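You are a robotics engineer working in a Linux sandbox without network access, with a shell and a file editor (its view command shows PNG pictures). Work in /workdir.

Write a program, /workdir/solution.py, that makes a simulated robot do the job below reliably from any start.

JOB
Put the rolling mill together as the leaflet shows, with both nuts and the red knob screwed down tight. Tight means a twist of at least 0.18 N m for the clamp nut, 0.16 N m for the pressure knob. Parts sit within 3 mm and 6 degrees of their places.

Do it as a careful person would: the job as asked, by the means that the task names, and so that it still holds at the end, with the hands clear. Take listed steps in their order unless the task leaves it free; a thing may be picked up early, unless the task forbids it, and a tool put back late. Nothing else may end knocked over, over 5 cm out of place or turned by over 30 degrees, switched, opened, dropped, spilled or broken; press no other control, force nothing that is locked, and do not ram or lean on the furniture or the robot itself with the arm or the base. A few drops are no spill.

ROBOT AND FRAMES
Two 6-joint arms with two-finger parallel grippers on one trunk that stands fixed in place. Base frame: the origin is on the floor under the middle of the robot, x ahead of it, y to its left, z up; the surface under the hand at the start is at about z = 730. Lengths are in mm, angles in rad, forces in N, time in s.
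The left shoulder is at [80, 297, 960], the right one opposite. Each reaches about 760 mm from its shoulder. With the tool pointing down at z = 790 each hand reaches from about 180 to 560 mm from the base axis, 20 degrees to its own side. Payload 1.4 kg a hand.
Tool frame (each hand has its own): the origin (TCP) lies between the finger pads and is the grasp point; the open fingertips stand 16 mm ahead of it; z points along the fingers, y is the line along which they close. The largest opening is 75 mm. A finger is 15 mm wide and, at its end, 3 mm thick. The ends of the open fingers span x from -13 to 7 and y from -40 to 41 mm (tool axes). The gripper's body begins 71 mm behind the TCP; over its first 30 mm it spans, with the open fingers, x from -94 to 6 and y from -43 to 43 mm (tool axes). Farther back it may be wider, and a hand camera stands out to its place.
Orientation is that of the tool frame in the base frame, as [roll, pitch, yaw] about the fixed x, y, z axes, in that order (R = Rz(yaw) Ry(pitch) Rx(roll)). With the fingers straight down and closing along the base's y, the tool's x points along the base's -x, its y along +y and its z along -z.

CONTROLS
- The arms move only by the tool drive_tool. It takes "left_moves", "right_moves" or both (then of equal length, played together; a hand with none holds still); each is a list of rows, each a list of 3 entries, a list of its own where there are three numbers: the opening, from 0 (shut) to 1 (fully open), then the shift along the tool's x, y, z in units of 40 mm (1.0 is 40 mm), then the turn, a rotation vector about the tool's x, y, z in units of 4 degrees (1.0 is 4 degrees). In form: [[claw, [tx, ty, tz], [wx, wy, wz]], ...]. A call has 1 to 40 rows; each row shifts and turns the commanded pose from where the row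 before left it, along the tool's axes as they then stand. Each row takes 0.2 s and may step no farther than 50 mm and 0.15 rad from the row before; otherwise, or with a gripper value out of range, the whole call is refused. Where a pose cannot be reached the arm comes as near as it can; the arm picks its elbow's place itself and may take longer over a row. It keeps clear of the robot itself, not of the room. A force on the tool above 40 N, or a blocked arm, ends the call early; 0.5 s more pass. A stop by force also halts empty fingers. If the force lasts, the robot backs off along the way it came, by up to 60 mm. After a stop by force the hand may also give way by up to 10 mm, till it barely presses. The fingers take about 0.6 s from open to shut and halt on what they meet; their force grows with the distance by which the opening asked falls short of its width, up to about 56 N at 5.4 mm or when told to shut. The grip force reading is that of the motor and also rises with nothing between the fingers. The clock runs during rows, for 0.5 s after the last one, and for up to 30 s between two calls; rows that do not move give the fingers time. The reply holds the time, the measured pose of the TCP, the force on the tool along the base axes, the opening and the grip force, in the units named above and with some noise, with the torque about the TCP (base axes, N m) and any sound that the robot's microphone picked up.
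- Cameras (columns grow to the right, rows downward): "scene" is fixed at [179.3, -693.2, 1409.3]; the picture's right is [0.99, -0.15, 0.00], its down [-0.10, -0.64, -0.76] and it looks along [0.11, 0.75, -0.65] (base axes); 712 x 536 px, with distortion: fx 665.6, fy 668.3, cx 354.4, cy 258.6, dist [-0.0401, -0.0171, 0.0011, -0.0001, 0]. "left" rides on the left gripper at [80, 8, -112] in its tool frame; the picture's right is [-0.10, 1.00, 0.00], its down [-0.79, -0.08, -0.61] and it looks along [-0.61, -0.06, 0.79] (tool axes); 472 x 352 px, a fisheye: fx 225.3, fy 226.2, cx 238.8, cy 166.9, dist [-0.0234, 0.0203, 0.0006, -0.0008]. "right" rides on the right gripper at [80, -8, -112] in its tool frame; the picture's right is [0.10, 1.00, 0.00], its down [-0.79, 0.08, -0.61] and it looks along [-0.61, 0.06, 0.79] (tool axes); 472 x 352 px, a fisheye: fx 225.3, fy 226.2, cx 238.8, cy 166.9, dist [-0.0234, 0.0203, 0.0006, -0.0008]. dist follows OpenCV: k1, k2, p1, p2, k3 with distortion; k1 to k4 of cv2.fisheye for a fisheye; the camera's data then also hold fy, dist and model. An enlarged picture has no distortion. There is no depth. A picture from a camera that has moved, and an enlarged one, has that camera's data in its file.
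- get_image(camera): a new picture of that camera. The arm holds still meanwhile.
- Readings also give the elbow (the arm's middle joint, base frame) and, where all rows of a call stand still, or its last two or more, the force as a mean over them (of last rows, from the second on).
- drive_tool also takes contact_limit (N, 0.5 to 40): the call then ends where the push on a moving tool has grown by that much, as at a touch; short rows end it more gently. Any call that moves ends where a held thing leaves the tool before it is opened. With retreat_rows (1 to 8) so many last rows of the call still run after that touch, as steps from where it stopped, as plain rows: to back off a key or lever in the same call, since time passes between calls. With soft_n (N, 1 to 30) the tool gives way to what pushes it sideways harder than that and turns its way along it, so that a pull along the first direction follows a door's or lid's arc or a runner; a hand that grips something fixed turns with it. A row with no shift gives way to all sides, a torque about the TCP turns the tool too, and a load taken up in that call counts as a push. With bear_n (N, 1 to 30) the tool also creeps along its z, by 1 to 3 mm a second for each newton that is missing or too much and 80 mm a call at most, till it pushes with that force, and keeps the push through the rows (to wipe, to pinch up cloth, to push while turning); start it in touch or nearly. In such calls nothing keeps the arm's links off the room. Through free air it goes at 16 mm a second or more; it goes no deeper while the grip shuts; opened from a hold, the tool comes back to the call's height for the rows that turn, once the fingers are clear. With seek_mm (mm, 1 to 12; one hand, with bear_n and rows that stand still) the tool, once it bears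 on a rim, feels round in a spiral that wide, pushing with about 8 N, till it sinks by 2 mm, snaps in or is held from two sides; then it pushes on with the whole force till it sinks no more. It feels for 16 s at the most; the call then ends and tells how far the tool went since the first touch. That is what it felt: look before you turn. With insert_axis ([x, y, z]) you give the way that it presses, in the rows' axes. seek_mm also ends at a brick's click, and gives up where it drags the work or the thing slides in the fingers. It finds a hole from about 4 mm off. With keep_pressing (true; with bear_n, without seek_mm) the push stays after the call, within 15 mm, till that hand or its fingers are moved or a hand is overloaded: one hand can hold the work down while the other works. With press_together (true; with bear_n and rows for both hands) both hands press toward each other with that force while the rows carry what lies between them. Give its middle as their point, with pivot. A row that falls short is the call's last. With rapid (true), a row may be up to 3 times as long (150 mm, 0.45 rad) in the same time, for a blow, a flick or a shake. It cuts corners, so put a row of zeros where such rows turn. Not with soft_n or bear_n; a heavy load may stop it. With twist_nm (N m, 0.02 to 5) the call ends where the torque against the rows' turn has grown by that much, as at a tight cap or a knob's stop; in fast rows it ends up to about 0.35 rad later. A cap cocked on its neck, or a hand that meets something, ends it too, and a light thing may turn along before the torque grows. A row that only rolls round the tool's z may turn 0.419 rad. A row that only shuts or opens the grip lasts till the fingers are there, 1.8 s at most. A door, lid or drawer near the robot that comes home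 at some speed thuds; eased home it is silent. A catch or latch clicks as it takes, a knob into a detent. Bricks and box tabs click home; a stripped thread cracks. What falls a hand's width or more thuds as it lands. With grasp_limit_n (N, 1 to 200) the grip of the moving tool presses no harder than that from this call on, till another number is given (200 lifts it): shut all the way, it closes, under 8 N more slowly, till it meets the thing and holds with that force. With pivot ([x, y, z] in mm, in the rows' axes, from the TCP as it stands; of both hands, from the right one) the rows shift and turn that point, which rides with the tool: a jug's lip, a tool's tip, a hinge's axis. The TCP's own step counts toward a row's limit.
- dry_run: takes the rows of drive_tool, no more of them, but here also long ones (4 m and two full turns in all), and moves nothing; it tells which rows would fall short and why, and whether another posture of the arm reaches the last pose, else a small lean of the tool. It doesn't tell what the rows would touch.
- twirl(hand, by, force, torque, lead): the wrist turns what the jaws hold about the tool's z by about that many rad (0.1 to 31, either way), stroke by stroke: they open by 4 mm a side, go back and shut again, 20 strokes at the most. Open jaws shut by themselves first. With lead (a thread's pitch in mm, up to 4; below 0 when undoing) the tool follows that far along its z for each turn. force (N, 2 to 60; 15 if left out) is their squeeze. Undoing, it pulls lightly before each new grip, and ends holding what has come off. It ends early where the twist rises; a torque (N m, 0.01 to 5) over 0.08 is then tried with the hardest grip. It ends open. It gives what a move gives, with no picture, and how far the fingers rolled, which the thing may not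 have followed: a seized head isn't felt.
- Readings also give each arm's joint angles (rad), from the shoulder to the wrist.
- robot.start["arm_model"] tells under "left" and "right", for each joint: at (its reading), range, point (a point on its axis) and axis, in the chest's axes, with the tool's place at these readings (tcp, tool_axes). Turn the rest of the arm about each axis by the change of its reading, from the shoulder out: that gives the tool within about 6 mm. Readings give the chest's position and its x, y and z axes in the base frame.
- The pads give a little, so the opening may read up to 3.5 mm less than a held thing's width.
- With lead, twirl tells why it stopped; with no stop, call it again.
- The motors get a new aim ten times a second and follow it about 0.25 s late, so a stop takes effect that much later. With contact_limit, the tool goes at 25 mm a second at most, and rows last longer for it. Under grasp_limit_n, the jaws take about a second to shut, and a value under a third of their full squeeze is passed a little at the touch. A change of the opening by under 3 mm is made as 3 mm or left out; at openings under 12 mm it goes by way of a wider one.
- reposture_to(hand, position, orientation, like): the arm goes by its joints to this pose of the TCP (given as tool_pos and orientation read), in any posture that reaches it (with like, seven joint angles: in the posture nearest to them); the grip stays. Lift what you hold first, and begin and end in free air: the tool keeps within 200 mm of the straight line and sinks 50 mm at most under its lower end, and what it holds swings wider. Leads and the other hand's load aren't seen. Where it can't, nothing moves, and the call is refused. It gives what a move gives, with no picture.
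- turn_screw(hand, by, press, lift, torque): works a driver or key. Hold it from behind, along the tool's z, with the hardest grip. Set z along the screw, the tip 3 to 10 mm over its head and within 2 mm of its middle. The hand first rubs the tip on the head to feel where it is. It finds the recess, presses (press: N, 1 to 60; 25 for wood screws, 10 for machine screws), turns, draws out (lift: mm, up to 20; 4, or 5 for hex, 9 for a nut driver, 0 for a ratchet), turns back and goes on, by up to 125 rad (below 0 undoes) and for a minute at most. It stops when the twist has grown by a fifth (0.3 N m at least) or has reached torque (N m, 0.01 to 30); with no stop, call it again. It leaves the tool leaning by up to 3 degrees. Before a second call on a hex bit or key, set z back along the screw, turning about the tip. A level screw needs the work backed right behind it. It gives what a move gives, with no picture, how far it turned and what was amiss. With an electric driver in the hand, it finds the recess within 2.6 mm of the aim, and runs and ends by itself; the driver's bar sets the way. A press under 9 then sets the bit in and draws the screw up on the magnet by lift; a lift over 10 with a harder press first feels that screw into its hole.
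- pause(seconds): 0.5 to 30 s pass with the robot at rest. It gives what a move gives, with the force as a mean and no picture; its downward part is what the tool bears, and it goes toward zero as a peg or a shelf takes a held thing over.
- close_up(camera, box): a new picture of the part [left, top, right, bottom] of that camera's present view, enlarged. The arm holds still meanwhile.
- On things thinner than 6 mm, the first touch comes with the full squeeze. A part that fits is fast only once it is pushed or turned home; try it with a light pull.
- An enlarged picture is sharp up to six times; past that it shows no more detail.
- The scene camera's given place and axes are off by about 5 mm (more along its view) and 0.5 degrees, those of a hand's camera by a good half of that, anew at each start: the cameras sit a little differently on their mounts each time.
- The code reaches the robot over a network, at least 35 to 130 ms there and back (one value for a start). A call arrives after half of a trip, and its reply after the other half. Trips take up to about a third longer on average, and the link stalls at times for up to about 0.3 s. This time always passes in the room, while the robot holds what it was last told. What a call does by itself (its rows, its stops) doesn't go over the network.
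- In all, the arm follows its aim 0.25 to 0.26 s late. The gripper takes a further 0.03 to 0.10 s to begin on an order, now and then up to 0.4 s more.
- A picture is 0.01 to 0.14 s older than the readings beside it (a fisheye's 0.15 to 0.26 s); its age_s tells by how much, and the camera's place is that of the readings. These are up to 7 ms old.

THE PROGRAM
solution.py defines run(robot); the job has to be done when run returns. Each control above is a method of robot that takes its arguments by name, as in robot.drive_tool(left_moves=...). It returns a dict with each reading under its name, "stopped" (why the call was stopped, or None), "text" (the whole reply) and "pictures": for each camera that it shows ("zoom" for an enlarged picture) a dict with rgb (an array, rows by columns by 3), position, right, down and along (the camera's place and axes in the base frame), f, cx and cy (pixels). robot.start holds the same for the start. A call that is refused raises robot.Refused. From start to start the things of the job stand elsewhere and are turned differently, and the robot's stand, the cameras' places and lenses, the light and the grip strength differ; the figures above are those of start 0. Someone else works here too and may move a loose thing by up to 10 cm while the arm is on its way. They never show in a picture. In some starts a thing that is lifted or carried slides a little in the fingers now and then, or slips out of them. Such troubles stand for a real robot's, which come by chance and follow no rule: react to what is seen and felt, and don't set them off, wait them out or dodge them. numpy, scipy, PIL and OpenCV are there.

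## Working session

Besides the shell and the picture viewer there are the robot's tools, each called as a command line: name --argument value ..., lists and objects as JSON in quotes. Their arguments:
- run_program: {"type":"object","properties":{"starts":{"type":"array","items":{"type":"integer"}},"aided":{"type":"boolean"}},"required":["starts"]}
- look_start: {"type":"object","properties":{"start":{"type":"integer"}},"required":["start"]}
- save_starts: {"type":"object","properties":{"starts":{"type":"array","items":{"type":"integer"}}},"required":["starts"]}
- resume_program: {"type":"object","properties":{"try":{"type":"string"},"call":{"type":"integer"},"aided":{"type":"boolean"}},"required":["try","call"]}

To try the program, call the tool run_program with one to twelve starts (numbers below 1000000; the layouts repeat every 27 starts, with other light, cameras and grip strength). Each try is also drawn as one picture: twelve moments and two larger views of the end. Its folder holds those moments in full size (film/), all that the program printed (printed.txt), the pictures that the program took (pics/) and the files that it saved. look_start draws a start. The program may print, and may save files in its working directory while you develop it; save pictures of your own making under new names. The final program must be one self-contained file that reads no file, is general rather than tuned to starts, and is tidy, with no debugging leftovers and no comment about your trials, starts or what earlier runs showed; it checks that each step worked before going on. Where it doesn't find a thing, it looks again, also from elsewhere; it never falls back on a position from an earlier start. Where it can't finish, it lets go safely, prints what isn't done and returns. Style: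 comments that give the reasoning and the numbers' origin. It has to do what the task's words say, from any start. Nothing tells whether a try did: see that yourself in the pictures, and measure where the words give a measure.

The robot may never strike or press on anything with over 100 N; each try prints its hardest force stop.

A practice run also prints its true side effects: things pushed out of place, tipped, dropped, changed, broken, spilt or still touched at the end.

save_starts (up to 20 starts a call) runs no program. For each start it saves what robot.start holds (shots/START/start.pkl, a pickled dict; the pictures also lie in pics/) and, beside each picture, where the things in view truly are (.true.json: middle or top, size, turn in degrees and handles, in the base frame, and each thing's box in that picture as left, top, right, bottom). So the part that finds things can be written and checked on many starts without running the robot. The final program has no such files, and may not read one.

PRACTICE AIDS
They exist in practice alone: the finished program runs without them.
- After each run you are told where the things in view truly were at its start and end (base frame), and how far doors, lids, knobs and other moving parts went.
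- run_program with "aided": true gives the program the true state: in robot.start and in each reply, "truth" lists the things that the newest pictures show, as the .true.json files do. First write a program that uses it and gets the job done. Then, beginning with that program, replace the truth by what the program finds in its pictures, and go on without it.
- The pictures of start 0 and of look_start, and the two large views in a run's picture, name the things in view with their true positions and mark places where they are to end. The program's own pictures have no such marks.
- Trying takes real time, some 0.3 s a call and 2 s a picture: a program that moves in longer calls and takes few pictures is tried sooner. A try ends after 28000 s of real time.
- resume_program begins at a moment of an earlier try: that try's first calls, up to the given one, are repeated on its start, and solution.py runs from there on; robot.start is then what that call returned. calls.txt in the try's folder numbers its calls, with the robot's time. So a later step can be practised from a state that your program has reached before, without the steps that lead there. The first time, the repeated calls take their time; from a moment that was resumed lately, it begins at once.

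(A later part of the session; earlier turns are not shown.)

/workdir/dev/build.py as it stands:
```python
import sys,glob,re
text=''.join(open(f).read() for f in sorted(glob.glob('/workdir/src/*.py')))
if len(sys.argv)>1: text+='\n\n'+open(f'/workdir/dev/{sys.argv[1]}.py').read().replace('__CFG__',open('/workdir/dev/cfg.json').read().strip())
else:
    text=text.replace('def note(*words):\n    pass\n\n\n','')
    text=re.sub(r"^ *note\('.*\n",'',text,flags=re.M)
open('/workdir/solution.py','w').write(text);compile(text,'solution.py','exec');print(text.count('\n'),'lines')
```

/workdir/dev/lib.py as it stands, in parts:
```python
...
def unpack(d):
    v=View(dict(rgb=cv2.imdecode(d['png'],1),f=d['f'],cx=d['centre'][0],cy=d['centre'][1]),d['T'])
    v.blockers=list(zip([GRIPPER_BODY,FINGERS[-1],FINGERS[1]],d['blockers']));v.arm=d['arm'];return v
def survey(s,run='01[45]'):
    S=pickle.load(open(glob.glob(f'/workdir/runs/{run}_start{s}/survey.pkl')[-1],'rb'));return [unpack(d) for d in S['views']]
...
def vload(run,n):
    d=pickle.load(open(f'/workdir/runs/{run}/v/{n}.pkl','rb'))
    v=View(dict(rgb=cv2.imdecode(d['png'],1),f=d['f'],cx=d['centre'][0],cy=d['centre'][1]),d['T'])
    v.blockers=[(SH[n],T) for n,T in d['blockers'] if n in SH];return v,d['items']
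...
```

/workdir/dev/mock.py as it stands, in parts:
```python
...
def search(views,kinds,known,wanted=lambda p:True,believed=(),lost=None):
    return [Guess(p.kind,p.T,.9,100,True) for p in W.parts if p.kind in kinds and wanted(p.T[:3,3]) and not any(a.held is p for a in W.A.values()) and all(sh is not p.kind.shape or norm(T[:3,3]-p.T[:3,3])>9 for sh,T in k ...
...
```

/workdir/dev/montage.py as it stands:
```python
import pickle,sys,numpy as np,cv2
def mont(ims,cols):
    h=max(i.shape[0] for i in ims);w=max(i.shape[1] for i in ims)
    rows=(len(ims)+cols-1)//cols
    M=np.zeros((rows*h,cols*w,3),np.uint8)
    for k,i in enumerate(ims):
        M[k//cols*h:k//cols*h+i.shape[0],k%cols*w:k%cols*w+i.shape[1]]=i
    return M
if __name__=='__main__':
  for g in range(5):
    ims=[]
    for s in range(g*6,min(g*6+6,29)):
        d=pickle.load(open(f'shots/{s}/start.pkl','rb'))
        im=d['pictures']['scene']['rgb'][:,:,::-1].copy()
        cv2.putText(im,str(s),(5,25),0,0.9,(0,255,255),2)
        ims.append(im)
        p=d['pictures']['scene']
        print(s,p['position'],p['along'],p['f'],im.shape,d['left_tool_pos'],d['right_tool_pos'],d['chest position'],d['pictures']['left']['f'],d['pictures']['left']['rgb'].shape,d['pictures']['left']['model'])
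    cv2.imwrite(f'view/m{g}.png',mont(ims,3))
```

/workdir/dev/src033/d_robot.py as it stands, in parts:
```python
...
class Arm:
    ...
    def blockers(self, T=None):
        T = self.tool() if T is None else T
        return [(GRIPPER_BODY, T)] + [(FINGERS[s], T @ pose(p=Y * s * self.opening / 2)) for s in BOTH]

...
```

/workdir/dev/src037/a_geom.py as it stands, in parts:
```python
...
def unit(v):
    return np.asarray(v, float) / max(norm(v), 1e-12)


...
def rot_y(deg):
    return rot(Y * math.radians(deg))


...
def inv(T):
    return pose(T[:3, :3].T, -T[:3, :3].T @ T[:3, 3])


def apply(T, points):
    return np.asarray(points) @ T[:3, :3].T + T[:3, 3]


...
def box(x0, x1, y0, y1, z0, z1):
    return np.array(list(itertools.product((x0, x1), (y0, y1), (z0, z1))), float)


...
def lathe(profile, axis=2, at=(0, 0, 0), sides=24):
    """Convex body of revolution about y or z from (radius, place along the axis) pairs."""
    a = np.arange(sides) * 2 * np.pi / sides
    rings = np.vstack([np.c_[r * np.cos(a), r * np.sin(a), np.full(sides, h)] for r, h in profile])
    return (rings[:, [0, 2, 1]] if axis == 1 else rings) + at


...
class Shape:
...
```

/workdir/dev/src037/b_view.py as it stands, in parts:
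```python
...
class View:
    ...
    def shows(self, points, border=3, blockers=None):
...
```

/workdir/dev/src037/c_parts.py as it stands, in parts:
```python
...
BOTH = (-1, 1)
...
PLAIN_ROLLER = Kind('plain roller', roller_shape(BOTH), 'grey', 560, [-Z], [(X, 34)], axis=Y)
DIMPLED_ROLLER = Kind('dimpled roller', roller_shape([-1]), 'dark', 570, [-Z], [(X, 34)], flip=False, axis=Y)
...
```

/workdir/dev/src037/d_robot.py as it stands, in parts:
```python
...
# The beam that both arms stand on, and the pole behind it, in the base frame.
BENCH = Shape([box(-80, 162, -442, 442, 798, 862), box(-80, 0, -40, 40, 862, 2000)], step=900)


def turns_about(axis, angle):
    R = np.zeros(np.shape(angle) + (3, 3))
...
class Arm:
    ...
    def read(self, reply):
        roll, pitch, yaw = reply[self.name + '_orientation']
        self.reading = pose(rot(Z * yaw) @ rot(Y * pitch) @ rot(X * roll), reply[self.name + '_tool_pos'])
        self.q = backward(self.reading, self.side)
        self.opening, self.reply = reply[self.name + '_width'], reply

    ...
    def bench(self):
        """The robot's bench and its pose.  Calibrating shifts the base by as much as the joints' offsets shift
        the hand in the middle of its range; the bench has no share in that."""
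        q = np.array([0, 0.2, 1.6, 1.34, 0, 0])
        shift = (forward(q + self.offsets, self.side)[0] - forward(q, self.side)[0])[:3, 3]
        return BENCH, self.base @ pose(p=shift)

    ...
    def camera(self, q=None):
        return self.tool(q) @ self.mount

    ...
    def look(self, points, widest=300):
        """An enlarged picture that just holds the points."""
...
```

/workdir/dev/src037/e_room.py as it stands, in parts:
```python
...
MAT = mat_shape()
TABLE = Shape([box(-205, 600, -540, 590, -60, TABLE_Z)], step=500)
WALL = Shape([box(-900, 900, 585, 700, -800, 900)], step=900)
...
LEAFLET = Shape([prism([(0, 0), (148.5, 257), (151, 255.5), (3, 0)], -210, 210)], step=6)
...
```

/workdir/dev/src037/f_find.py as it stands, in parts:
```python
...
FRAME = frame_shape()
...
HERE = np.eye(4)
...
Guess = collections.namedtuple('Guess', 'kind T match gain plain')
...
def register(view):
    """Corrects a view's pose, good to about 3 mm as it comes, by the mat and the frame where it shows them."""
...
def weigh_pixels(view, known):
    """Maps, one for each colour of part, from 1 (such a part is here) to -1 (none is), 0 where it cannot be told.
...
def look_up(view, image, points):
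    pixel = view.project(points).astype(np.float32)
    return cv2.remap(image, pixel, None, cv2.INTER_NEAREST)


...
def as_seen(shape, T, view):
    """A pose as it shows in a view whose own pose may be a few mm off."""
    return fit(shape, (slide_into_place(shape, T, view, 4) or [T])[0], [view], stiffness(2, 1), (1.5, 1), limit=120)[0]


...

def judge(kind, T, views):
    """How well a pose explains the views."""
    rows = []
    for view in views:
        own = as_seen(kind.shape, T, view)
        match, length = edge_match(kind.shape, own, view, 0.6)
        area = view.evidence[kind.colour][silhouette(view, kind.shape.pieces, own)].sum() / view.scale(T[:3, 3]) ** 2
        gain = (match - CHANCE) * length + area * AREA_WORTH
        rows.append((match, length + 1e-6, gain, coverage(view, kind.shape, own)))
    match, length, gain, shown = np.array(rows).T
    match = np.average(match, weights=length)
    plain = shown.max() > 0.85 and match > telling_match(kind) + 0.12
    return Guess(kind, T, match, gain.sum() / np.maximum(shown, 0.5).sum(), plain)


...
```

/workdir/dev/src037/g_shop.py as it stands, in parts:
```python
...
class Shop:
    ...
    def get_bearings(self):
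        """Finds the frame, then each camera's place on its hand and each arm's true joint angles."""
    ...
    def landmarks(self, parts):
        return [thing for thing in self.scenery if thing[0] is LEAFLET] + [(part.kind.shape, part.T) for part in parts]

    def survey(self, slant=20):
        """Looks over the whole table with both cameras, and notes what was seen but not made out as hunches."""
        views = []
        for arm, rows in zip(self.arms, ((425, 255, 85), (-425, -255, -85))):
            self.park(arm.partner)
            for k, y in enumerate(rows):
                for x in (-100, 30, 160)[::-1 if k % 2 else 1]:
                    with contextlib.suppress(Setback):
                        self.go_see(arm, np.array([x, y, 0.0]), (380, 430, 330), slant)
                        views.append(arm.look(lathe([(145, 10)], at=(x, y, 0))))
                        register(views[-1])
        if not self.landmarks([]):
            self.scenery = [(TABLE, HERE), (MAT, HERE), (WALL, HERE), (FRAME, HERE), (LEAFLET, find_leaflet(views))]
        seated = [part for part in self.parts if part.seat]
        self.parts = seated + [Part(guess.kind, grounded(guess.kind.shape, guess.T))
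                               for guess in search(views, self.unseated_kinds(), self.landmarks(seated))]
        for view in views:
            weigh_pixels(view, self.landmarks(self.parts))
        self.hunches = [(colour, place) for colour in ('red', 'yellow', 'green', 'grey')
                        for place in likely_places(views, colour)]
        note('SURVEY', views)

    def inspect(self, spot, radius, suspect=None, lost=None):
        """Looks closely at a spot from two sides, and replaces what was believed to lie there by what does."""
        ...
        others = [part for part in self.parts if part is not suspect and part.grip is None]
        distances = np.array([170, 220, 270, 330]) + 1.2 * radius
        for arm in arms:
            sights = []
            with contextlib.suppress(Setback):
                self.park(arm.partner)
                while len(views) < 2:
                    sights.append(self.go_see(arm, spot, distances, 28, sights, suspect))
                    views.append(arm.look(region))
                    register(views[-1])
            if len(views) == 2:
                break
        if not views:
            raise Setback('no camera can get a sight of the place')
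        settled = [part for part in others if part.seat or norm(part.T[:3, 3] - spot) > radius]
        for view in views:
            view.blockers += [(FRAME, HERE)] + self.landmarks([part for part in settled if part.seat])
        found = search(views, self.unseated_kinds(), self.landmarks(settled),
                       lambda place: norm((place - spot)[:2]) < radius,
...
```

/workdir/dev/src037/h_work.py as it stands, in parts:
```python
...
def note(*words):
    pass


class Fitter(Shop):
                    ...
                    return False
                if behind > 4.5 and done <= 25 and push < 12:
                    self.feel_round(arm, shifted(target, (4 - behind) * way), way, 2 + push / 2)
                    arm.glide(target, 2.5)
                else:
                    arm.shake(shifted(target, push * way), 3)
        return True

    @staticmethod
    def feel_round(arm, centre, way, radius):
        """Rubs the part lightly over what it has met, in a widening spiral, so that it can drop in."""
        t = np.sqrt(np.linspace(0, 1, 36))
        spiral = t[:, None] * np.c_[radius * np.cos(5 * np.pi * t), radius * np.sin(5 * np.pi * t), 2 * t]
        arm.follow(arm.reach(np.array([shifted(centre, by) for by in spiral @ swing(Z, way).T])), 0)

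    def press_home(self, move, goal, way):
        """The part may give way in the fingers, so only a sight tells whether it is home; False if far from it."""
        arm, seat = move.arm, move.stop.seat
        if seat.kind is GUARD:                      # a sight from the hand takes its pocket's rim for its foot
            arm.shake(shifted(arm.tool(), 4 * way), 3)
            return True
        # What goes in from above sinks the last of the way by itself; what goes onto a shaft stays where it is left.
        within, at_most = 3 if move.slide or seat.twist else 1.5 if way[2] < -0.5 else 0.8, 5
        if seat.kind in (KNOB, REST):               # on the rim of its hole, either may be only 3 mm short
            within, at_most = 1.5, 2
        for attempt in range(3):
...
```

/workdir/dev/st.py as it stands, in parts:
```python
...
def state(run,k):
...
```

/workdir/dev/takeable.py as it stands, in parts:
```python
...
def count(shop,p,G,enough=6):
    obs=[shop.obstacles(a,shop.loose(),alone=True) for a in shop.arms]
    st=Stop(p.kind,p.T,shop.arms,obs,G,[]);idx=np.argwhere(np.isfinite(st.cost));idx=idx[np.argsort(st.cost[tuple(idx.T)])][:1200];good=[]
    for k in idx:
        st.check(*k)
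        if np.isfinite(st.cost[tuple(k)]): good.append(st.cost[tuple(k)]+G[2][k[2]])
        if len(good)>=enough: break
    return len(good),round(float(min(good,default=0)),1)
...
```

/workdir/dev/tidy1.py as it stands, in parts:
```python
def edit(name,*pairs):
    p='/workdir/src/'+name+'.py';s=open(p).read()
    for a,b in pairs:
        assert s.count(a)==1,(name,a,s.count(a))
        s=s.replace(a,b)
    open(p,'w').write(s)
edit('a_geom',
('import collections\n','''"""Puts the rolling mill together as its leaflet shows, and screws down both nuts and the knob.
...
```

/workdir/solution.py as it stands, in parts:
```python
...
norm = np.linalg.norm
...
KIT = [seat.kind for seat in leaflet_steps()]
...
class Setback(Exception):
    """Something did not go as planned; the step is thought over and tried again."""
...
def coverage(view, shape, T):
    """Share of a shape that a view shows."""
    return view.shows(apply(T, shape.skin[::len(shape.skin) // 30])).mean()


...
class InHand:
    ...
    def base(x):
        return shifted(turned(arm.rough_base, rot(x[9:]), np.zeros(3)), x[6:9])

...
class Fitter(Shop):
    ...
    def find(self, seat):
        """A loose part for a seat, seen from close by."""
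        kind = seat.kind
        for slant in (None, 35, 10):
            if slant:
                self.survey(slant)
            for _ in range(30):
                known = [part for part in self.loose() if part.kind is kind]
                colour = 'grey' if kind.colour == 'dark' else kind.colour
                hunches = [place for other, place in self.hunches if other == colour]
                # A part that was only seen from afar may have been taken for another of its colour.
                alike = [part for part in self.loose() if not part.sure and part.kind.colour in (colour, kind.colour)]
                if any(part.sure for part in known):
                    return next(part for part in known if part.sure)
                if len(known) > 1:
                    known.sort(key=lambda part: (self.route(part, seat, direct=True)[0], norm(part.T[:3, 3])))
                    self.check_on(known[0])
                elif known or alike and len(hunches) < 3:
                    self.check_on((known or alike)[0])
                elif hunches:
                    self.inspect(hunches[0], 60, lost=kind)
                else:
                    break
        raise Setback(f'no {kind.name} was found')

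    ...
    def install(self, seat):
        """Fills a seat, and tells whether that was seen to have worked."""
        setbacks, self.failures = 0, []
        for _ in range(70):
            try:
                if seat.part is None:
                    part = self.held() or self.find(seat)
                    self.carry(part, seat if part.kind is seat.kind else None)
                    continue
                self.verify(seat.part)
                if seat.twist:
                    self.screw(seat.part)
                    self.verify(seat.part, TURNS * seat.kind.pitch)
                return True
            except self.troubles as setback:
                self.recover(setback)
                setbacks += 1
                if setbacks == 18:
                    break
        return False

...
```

```bash
cd /workdir && cat > dev/rep215.py <<'EOF'
import sys,os;sys.path.insert(0,'/workdir/dev')
from lib import *
import types
D='/workdir/runs/038_start215/pics'
P=sorted(int(os.path.basename(p).split('_')[0]) for p in glob.glob(D+'/*_zoom.png'))
def pic(n):
    d=json.load(open(f'{D}/{n:03d}_zoom.json'));d['rgb']=cv2.imread(f'{D}/{n:03d}_zoom.png')[:,:,::-1].copy();return d
Q=[]
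robot=types.SimpleNamespace(start=pickle.load(open('/workdir/shots/215/start.pkl','rb')),Refused=RuntimeError,close_up=lambda **k:dict(pictures=dict(zoom=pic(Q.pop(0)))))
shop=Fitter(robot);shop.travel=shop.park=lambda *a,**k:None;shop.go_see=lambda *a,**k:Z
C='/workdir/dev/cal215.pkl'
if not os.path.exists(C):
    Q+=P;shop.get_bearings();print('next',Q[0])
    pickle.dump([{k:getattr(a,k) for k in('base','usual_base','offsets','mount')} for a in shop.arms],open(C,'wb'))
for a,d in zip(shop.arms,pickle.load(open(C,'rb'))): a.__dict__.update(d)
def view(n,k=0):
    Q[:]=[n];v=shop.arms[k].look(np.zeros((1,3)));register(v);return v
if __name__=='__main__':
    Q[:]=[p for p in P if p>=68];shop.survey()
    print([(p.kind.name,p.T[:3,3].round()) for p in shop.parts]);print([(c,p[:2]) for c,p in shop.hunches if c=='grey'])
    pickle.dump(shop.scenery[-1][1],open('/workdir/dev/leaf215.pkl','wb'))
EOF
cat > dev/roll.py <<'EOF'
import sys,os,re;sys.path.insert(0,'/workdir/dev')
from lib import *
def shade(view,T):
    g=view.rgb.astype(np.float32).mean(2)
    eye=apply(inv(T),view.T[:3,3]);n=unit(eye*[1,0,1]);s=np.cross(n,Y)
    def lev(r,ys):
        p=apply(T,np.array([r*(np.cos(a)*n+np.sin(a)*s)+y*Y for y in ys for a in np.linspace(-.7,.7,9)]))
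        p=p[view.shows(p)]
        return np.median(look_up(view,g,p[None])) if len(p)>20 else np.nan
    return lev(17,range(-24,25,4)),lev(6,[s*y for s in BOTH for y in range(42,56,2)])
if __name__=='__main__':
  R=[]
  for d in sorted(glob.glob('/workdir/runs/03[2-6]_start*')):
    run=os.path.basename(d)
    for l in open(d+'/log.txt'):
        w=l.split()
        if len(w)>2 and w[1]=='STEP' and w[2]=='6': break
        if len(w)>2 and w[1] in('inspect','fit'):
            v,items=vload(run,int(w[2][1:]))
            for n,T in items:
                if n and 'roller' in n: R.append((run,w[2],w[1],n,*shade(v,T),T[2,3]))
  pickle.dump(R,open('/tmp/R.pkl','wb'))
  for tag in('inspect','fit'):
    for n in('plain roller','dimpled roller'):
        a=np.array([r[4:6] for r in R if r[2]==tag and r[3]==n]);q=[0,2,10,50,90,98,100]
        print(tag,n,len(a),'barrel',np.nanpercentile(a[:,0],q),'ratio',np.nanpercentile(a[:,0]/a[:,1],q))
EOF
export OMP_NUM_THREADS=1; (time python dev/rep215.py) > /tmp/a.txt 2>&1 & (time python dev/roll.py) > /tmp/b.txt 2>&1; wait; cat /tmp/a.txt /tmp/b.txt
```

```text
next 68
[('bridge plate', array([ -35., -247.,    7.])), ('hand wheel', array([-113.,  181.,   10.])), ('pressure yoke', array([-124., -243.,    6.])), ('gear guard', array([-131.,  -90.,   51.])), ('plain roller', array([-83., 310.,  17.])), ('feed rest', array([103., 189.,  32.])), ('pressure knob', array([  44., -138.,   13.])), ('steel gear', array([ -18., -150.,   19.])), ('steel gear', array([-141.,   31.,   19.])), ('short bearing block', array([ 35., 281.,  11.])), ('tall bearing block', array([ 48., 118.,  17.])), ('short bearing block', array([-90., 117.,  11.])), ('clamp nut', array([-18.,  89.,   8.]))]
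[('grey', array([-196., -140.])), ('grey', array([-192., -288.])), ('grey', array([-144., -244.])), ('grey', array([-192., -304.])), ('grey', array([-192.,  368.])), ('grey', array([-192., -328.])), ('grey', array([-196.,  -44.])), ('grey', array([-192.,  348.])), ('grey', array([-192., -348.])), ('grey', array([-192.,  316.])), ('grey', array([-192.,  392.])), ('grey', array([-192.,  332.])), ('grey', array([-192.,  412.])), ('grey', array([-192.,  292.])), ('grey', array([-192., -372.])), ('grey', array([-192., -404.])), ('grey', array([-192., -388.])), ('grey', array([-192.,   40.])), ('grey', array([-192.,   64.])), ('grey', array([-192.,  276.])), ('grey', array([-192.,  256.])), ('grey', array([-192.,  228.])), ('grey', array([-192.,  184.])), ('grey', array([-192.,  212.])), ('grey', array([-196., -180.])), ('grey', array([-196., -164.])), ('grey', array([-192.,  168.])), ('grey', array([-196., -220.])), ('grey', array([-196., -196.])), ('grey', array([-192.,  148.])), ('grey', array([-172., -280.])), ('grey', array([-192.,  124.])), ('grey', array([-196., -236.])), ('grey', array([-192.,   88.])), ('grey', array([-192.,  108.])), ('grey', array([-92., 344.])), ('grey', array([-192., -424.])), ('grey', array([-196., -260.])), ('grey', array([-192., -440.])), ('grey', array([-192., -456.])), ('grey', array([-192., -472.])), ('grey', array([-192., -488.])), ('grey', array([-192., -504.])), ('grey', array([ -32., -164.])), ('grey', array([  52., -156.])), ('grey', array([ 348., -384.])), ('grey', array([-196.,  -24.])), ('grey', array([  40., -144.])), ('grey', array([-196.,    8.])), ('grey', array([-188.,  428.])), ('grey', array([-76., 360.])), ('grey', array([-196.,   -8.])), ('grey', array([-196.,   24.])), ('grey', array([-104.,  300.])), ('grey', array([-148.,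  -80.])), ('grey', array([ 92., 192.])), ('grey', array([ 36., 136.])), ('grey', array([-128., -220.])), ('grey', array([-100.,  316.])), ('grey', array([ -16., -160.])), ('grey', array([304., 192.])), ('grey', array([ 356., -340.])), ('grey', array([-180., -360.])), ('grey', array([-180., -316.])), ('grey', array([288., 196.])), ('grey', array([-112., -196.])), ('grey', array([-176., -108.])), ('grey', array([320., 188.])), ('grey', array([-88., 208.])), ('grey', array([-192., -520.])), ('grey', array([-184., -124.])), ('grey', array([-184., -152.])), ('grey', array([-184., -208.])), ('grey', array([-184., -248.])), ('grey', array([-180., -264.])), ('grey', array([-180., -192.])), ('grey', array([-180., -176.])), ('grey', array([-180., -232.])), ('grey', array([-136.,   48.])), ('grey', array([-176., -300.])), ('grey', array([-176., -332.])), ('grey', array([-176., -384.])), ('grey', array([-176., -400.])), ('grey', array([ -64., -300.])), ('grey', array([272., 200.])), ('grey', array([-176., -416.])), ('grey', array([116., 352.])), ('grey', array([-100.,  268.])), ('grey', array([-152., -116.])), ('grey', array([-152., -100.])), ('grey', array([256., 204.])), ('grey', array([-96., 136.])), ('grey', array([  64., -364.])), ('grey', array([  20., -140.])), ('grey', array([-68., 384.])), ('grey', array([240., 208.])), ('grey', array([-108.,  216.])), ('grey', array([172., 364.])), ('grey', array([-172., -140.])), ('grey', array([128., 364.])), ('grey', array([328., 260.])), ('grey', array([  -4., -300.])), ('grey', array([144., 372.])), ('grey', array([ 80., 344.])), ('grey', array([160., 380.])), ('grey', array([-152., -260.])), ('grey', array([316., 204.])), ('grey', array([100., 348.])), ('grey', array([ 324., -208.])), ('grey', array([328., 244.])), ('grey', array([176.,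 380.])), ('grey', array([  48., -300.])), ('grey', array([ 308., -208.])), ('grey', array([112., 368.])), ('grey', array([224., 212.])), ('grey', array([ -20., -300.])), ('grey', array([-24., 104.])), ('grey', array([196., 388.])), ('grey', array([300., 208.])), ('grey', array([ 292., -212.])), ('grey', array([ -36., -300.])), ('grey', array([ 344., -400.])), ('grey', array([144., 356.])), ('grey', array([268., 216.])), ('grey', array([284., 212.])), ('grey', array([  32., -300.])), ('grey', array([ 16., 292.])), ('grey', array([-104.,  108.])), ('grey', array([ 276., -212.])), ('grey', array([  64., -300.])), ('grey', array([128., 380.])), ('grey', array([-60., 336.])), ('grey', array([ -68., -264.])), ('grey', array([-152.,   44.])), ('grey', array([-132., -120.])), ('grey', array([-104.,  232.])), ('grey', array([ 260., -216.])), ('grey', array([ 24., 124.])), ('grey', array([ 236., -212.])), ('grey', array([ 36., 296.])), ('grey', array([212., 392.])), ('grey', array([  -4., -284.])), ('grey', array([252., 220.])), ('grey', array([160., 396.])), ('grey', array([-132.,  212.])), ('grey', array([ -48., -192.])), ('grey', array([ -68., -284.])), ('grey', array([-168.,  -92.])), ('grey', array([236., 224.])), ('grey', array([ 252., -448.])), ('grey', array([-160.,   20.])), ('grey', array([-104.,  332.])), ('grey', array([144., 388.])), ('grey', array([  44., -172.])), ('grey', array([  44., -232.])), ('grey', array([116., 192.])), ('grey', array([ 60., 128.])), ('grey', array([-60., 364.])), ('grey', array([-184.,  -56.])), ('grey', array([-152., -296.])), ('grey', array([ 76., 204.])), ('grey', array([-168., -124.])), ('grey', array([-76., 188.])), ('grey', array([-168., -252.])), ('grey', array([132., 344.])), ('grey', array([ 256., -392.])), ('grey', array([-172., -432.])),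 ('grey', array([ 64., 340.])), ('grey', array([ -16., -192.])), ('grey', array([ 220., -216.])), ('grey', array([-32.,  84.])), ('grey', array([-168., -156.])), ('grey', array([180., 396.])), ('grey', array([-168., -216.])), ('grey', array([ -64., -236.])), ('grey', array([ 256., -464.])), ('grey', array([ 96., 364.])), ('grey', array([  64., -348.])), ('grey', array([  -4., -232.])), ('grey', array([304., 224.])), ('grey', array([ -76., -204.]))]

real	1m14.983s
user	1m12.798s
sys	0m0.775s
inspect plain roller 82 barrel [ 76.67  80.99  91.43 116.17 143.57 157.79 178.67] ratio [0.85 0.92 0.96 1.02 1.14 1.3  1.35]
inspect dimpled roller 110 barrel [30.67 34.79 44.6  57.83 71.77 75.61 76.33] ratio [0.42 0.43 0.44 0.49 0.53 0.61 0.66]
fit plain roller 519 barrel [ 20.67  27.33  37.    70.   109.3  132.06 155.33] ratio [0.27 0.32 0.39 0.64 1.   1.18 1.36]
fit dimpled roller 586 barrel [ 5.67 11.57 16.83 38.67 64.   74.   87.33] ratio [0.08 0.12 0.18 0.4  0.62 0.7  0.84]

real	0m52.748s
user	0m34.754s
sys	0m2.037s
```

```bash
cd /workdir && grep -n "class Setback" -A3 src/*.py; cat > /tmp/e.py <<'EOF'
exec(open('/workdir/dev/tidy1.py').read().split("edit('a_geom'")[0])
edit('f_find',
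('''def judge(kind, T, views):
    """How well a pose explains the views."""
    rows = []
    for view in views:
        own = as_seen(kind.shape, T, view)
''','''def wrong_shade(kind, poses, views):
    """The rollers' shapes differ by just one thin stub.  But the barrel of the plain one shows 0.85 to 1.35
    times as bright as its journals, and that of the dimpled one 0.4 to 0.66 times."""
    ratios = []
    for T, view in zip(poses, views):
        facing, levels = unit(apply(inv(T), view.T[:3, 3]) * [1, 0, 1]), []
        for radius, places in ((17, range(2, 25, 4)), (6, range(42, 56, 2))):
            points = apply(T, [radius * rot_y(angle) @ facing + s * y * Y
                               for angle in range(-40, 41, 10) for s in BOTH for y in places])
            points = points[view.shows(points)]
            if len(points) > 20:
                levels.append(np.median(look_up(view, view.rgb, points[None]).mean(2)) + 1)
        if len(levels) == 2:
            ratios.append(levels[0] / levels[1])
    return bool(ratios) and (np.mean(ratios) < 0.7 if kind is PLAIN_ROLLER else np.mean(ratios) > 0.8)


def judge(kind, T, views):
    """How well a pose explains the views."""
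    rows, poses = [], [as_seen(kind.shape, T, view) for view in views]
    if kind in (PLAIN_ROLLER, DIMPLED_ROLLER) and wrong_shade(kind, poses, views):
        return Guess(kind, T, 0.0, -np.inf, False)
    for view, own in zip(views, poses):
'''))
edit('g_shop',
('''    def survey(self, slant=20):
''','''    @staticmethod
    def look_over(arm, points):
        """A picture of a stretch of the table, whose near edge the robot's own dark bench may hide."""
        view = arm.look(points)
        register(view)
        view.blockers.append((BENCH_FRONT, arm.bench()[1]))
        return view

    def survey(self, slant=20):
'''),
('''                        views.append(arm.look(lathe([(145, 10)], at=(x, y, 0))))
                        register(views[-1])
''','''                        views.append(self.look_over(arm, lathe([(145, 10)], at=(x, y, 0))))
'''),
('''                    views.append(arm.look(region))
                    register(views[-1])
''','''                    views.append(self.look_over(arm, region))
'''))
edit('d_robot',("862, 2000)], step=900)\n","""862, 2000)], step=900)
# For pictures it is cut into short lengths, since one end of it may lie behind the camera.
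BENCH_FRONT = Shape([box(40, 162, y, y + 68, 798, 862) for y in range(-442, 442, 68)], step=900)
"""))
EOF
python /tmp/e.py; cat > /tmp/t1.py <<'EOF'
import sys;sys.path.insert(0,'/workdir/dev')
from rep215 import *
shop.scenery=[(TABLE,HERE),(MAT,HERE),(WALL,HERE),(FRAME,HERE),(LEAFLET,pickle.load(open('/workdir/dev/leaf215.pkl','rb')))]
def show(F): print([(p.kind.name,p.T[:3,3].round().tolist(),p.sure) for p in F],flush=True)
if sys.argv[1]=='s':
  for first in (68,360):
    Q[:]=[p for p in P if p>=first];shop.survey();show(shop.parts);H=[p[:2].astype(int).tolist() for c,p in shop.hunches if c=='grey'];print(len(H),H[:45])
else:
  for ns,spot,r,lost in(((355,358),(116,352,10),60,PLAIN_ROLLER),((214,216),(-83,310,17),100,None),((505,507),(-80,322,17),100,None),((500,502),(-76,360,10),60,PLAIN_ROLLER),((475,477),(-104,300,10),60,PLAIN_ROLLER)):
    Q[:]=ns;shop.parts=[];show(shop.inspect(np.array(spot,float),r,lost=lost))
  ims=[]
  for k,n in enumerate([p for p in P if p>=68][:18]):
    Q[:]=[n];v=shop.look_over(shop.arms[k//9],np.zeros((1,3)));weigh_pixels(v,shop.landmarks([]));im=v.rgb[:,:,::-1].copy();im[v.evidence['usable']==0,0]=200;im[v.evidence['grey']>0.3,2]=255;ims.append(cv2.resize(im,(220,220)))
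  out(ims,6)
EOF
export OMP_NUM_THREADS=1; (time python /tmp/t1.py s) > /tmp/a.txt 2>&1 & (time python /tmp/t1.py i) > /tmp/b.txt 2>&1; wait; cat /tmp/a.txt /tmp/b.txt
```

```text
src/d_robot.py:109:class Setback(Exception):
src/d_robot.py-110-    """Something did not go as planned; the step is thought over and tried again."""
src/d_robot.py-111-
src/d_robot.py-112-
[('bridge plate', [-35.0, -247.0, 7.0], False), ('hand wheel', [-113.0, 181.0, 10.0], False), ('pressure yoke', [-125.0, -243.0, 6.0], False), ('gear guard', [-131.0, -90.0, 51.0], False), ('dimpled roller', [-82.0, 316.0, 17.0], False), ('plain roller', [147.0, 365.0, 9.0], False), ('feed rest', [103.0, 189.0, 32.0], False), ('pressure knob', [44.0, -138.0, 13.0], False), ('steel gear', [-18.0, -150.0, 19.0], False), ('steel gear', [-141.0, 31.0, 19.0], False), ('short bearing block', [35.0, 281.0, 11.0], False), ('tall bearing block', [48.0, 118.0, 17.0], False), ('short bearing block', [-90.0, 117.0, 11.0], False), ('clamp nut', [-18.0, 89.0, 8.0], False)]
108 [[-144, -244], [-32, -164], [52, -156], [348, -384], [-104, 288], [40, -144], [68, 344], [-148, -80], [92, 192], [-76, 360], [-116, -200], [-100, 272], [112, 372], [-96, 332], [36, 136], [-128, -220], [-16, -160], [96, 356], [96, 340], [304, 192], [356, -340], [288, 196], [-92, 256], [320, 188], [-100, 316], [-88, 208], [-76, 280], [-136, 48], [-168, -272], [-64, -300], [272, 200], [120, 340], [-96, 136], [-152, -116], [-152, -100], [256, 204], [24, -140], [64, -364], [240, 208], [144, 384], [-88, 348], [-108, 216], [-4, -300], [328, 260], [316, 204]]
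[('bridge plate', [-36.0, -248.0, 14.0], False), ('gear guard', [-131.0, -90.0, 51.0], False), ('hand wheel', [-112.0, 185.0, 10.0], False), ('pressure yoke', [-127.0, -242.0, 16.0], False), ('dimpled roller', [-82.0, 314.0, 18.0], False), ('feed rest', [103.0, 189.0, 32.0], False), ('plain roller', [147.0, 363.0, 10.0], False), ('tall bearing block', [48.0, 118.0, 17.0], False), ('pressure knob', [44.0, -138.0, 13.0], False), ('steel gear', [-18.0, -150.0, 19.0], False), ('steel gear', [-141.0, 30.0, 19.0], False), ('clamp nut', [111.0, 274.0, 8.0], False)]
140 [[88, 352], [136, 380], [112, 372], [72, 344], [40, 144], [-104, 300], [52, -156], [-32, -164], [-132, 48], [-76, 360], [160, 388], [-148, -80], [88, 336], [-92, 344], [108, 288], [-64, -300], [-76, 276], [40, -144], [120, 336], [-152, -96], [52, 92], [-148, 220], [-132, 216], [-100, 148], [312, 208], [-8, -156], [-80, -208], [344, 368], [228, 496], [104, 356], [-96, 328], [-152, -300], [296, 208], [-148, 56], [64, -120], [68, -160], [-132, -124], [92, 200], [280, 208], [212, 492], [52, 132], [-100, 268], [28, 128], [248, 216], [204, 216]]

real	1m30.516s
user	1m28.924s
sys	0m0.551s
[]
[('dimpled roller', [-83.0, 315.0, 21.0], np.True_)]
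[('dimpled roller', [-82.0, 312.0, 21.0], np.True_)]
[('dimpled roller', [-81.0, 314.0, 17.0], np.False_)]
[('dimpled roller', [-81.0, 313.0, 17.0], np.False_)]

real	0m41.691s
user	0m40.624s
sys	0m0.311s
```

View /workdir/view/a.png

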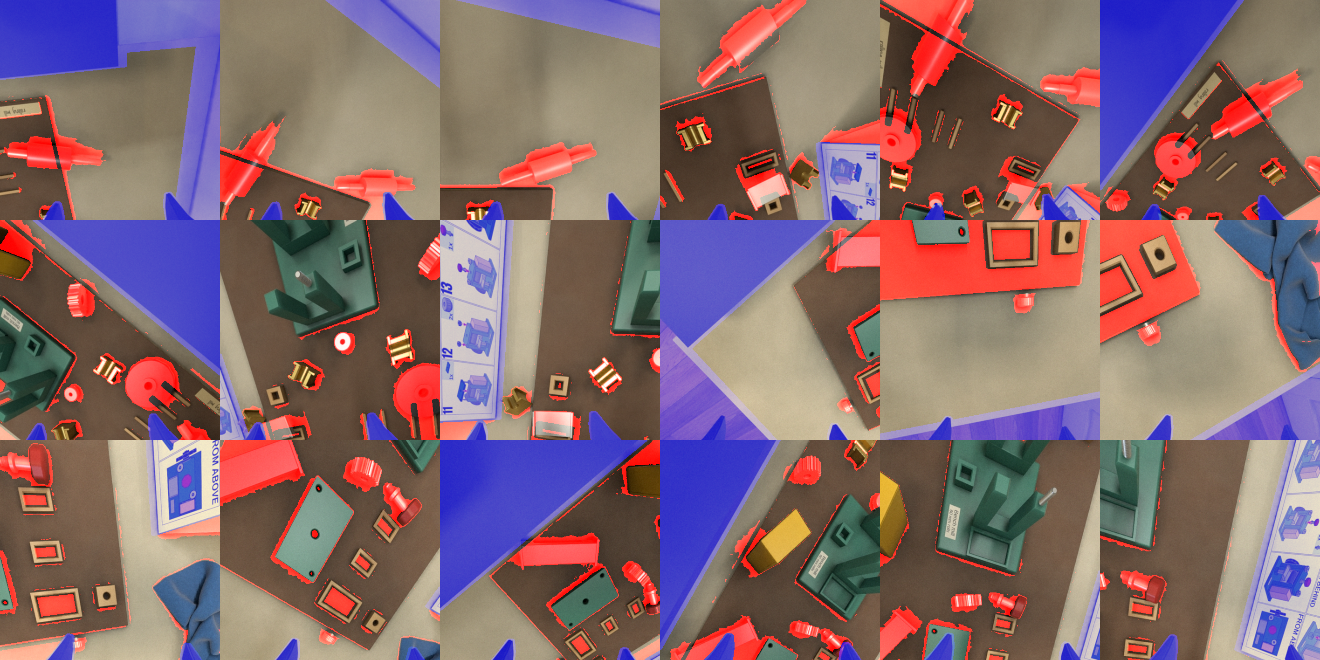

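```bash
cd /workdir && cat > /tmp/e.py <<'EOF'
exec(open('/workdir/dev/tidy1.py').read().split("edit('a_geom'")[0])
edit('d_robot',('''and tried again."""

''','''and tried again."""


class Missing(Setback):
    """A part was not found, though the whole table was searched from several sides."""

'''))
edit('h_work',("raise Setback(f'no {kind.name} was found')","raise Missing(f'no {kind.name} was found')"),
("self.inspect(hunches[0], 60, lost=kind)","self.inspect(hunches[0], max(60, kind.shape.radius + 20), lost=kind)"),
('''                setbacks += 1
                if setbacks == 18:
''','''                # Most setbacks are mended by trying again; a search of the whole table is worth doing three times.
                setbacks += 6 if isinstance(setback, Missing) else 1
                if setbacks >= 18:
'''))
EOF
python /tmp/e.py; python dev/build.py; awk 'length>120' solution.py; cat > /tmp/t2.py <<'EOF'
import sys,os;sys.path.insert(0,'/workdir/dev')
from st import *
def load(run):
    shop,_=state(run,-1);S=pickle.load(open(f'/workdir/runs/{run}/survey.pkl','rb'));return shop,[unpack(d) for d in S['views']]
runs=[os.path.basename(d) for d in sorted(glob.glob('/workdir/runs/03[3-6]_start*')) if open(d+'/log.txt').read().count(' survey ')==1]
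bad=n=0;near=[]
for run in runs:
    shop,V=load(run);near.append((-shop.arms[0].base[0,3],run))
    for p in shop.parts:
        if 'roller' in p.kind.name:
            sh=np.array([coverage(v,p.kind.shape,p.T) for v in V]);good=[V[k] for k in np.argsort(-sh)[:3] if sh[k]>=.6*sh.max()]
            w=wrong_shade(p.kind,[as_seen(p.kind.shape,p.T,v) for v in good],good);n+=1
            if w: print('REJECT',run,p.kind.name,apply(inv(shop.arms[0].base),p.T[:3,3]).round(),p.T[:3,3].round(),flush=True)
print(n,'rollers')
for _,run in sorted(near)[:4]:
    shop,V=load(run)
    for k,v in enumerate(V): v.blockers.append((BENCH_FRONT,shop.arms[k>=9].bench()[1]))
    F=search(V,KIT,shop.landmarks([]))
    same=lambda a,b:a.kind is b.kind and norm((a.T-b.T)[:3,3])<12
    print(run,len(shop.parts),len(F),'lost',[(p.kind.name,p.T[:2,3].round()) for p in shop.parts if not any(same(p,g) for g in F)],'new',[(p.kind.name,p.T[:2,3].round()) for p in F if not any(same(p,g) for g in shop.parts)],flush=True)
EOF
export OMP_NUM_THREADS=1; (time timeout 280 python /tmp/t2.py) > /tmp/a.txt 2>&1 & Q=1 timeout 280 python dev/mock.py 26 > /tmp/b.txt 2>&1; wait; cat /tmp/a.txt; tail -n 6 /tmp/b.txt
```

```text
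2582 lines
REJECT 033_start98 dimpled roller [257. 362. 760.] [-142.  278.   23.]
REJECT 033_start98 plain roller [380. 251. 754.] [-20. 165.  18.]
53 rollers
035_start136 15 16 lost [] new [('dimpled roller', array([-43., 223.]))]
033_start87 16 16 lost [] new []
034_start128 14 14 lost [] new []
034_start121 16 16 lost [] new []

real	2m28.494s
user	2m26.868s
sys	0m0.513s
15 pressure knob ok cpu 3 sim 213
True
True
True
total sim 1640.2000000001838 calls 805
MB 175
```

```bash
cd /workdir && python dev/build.py && md5sum solution.py && grep -c "note(" solution.py; cp -r src dev/src039 && cp solution.py dev/final039.py
```

```text
2582 lines
7e5af4b4e3927389c9f404951affb3ec  solution.py
0
```

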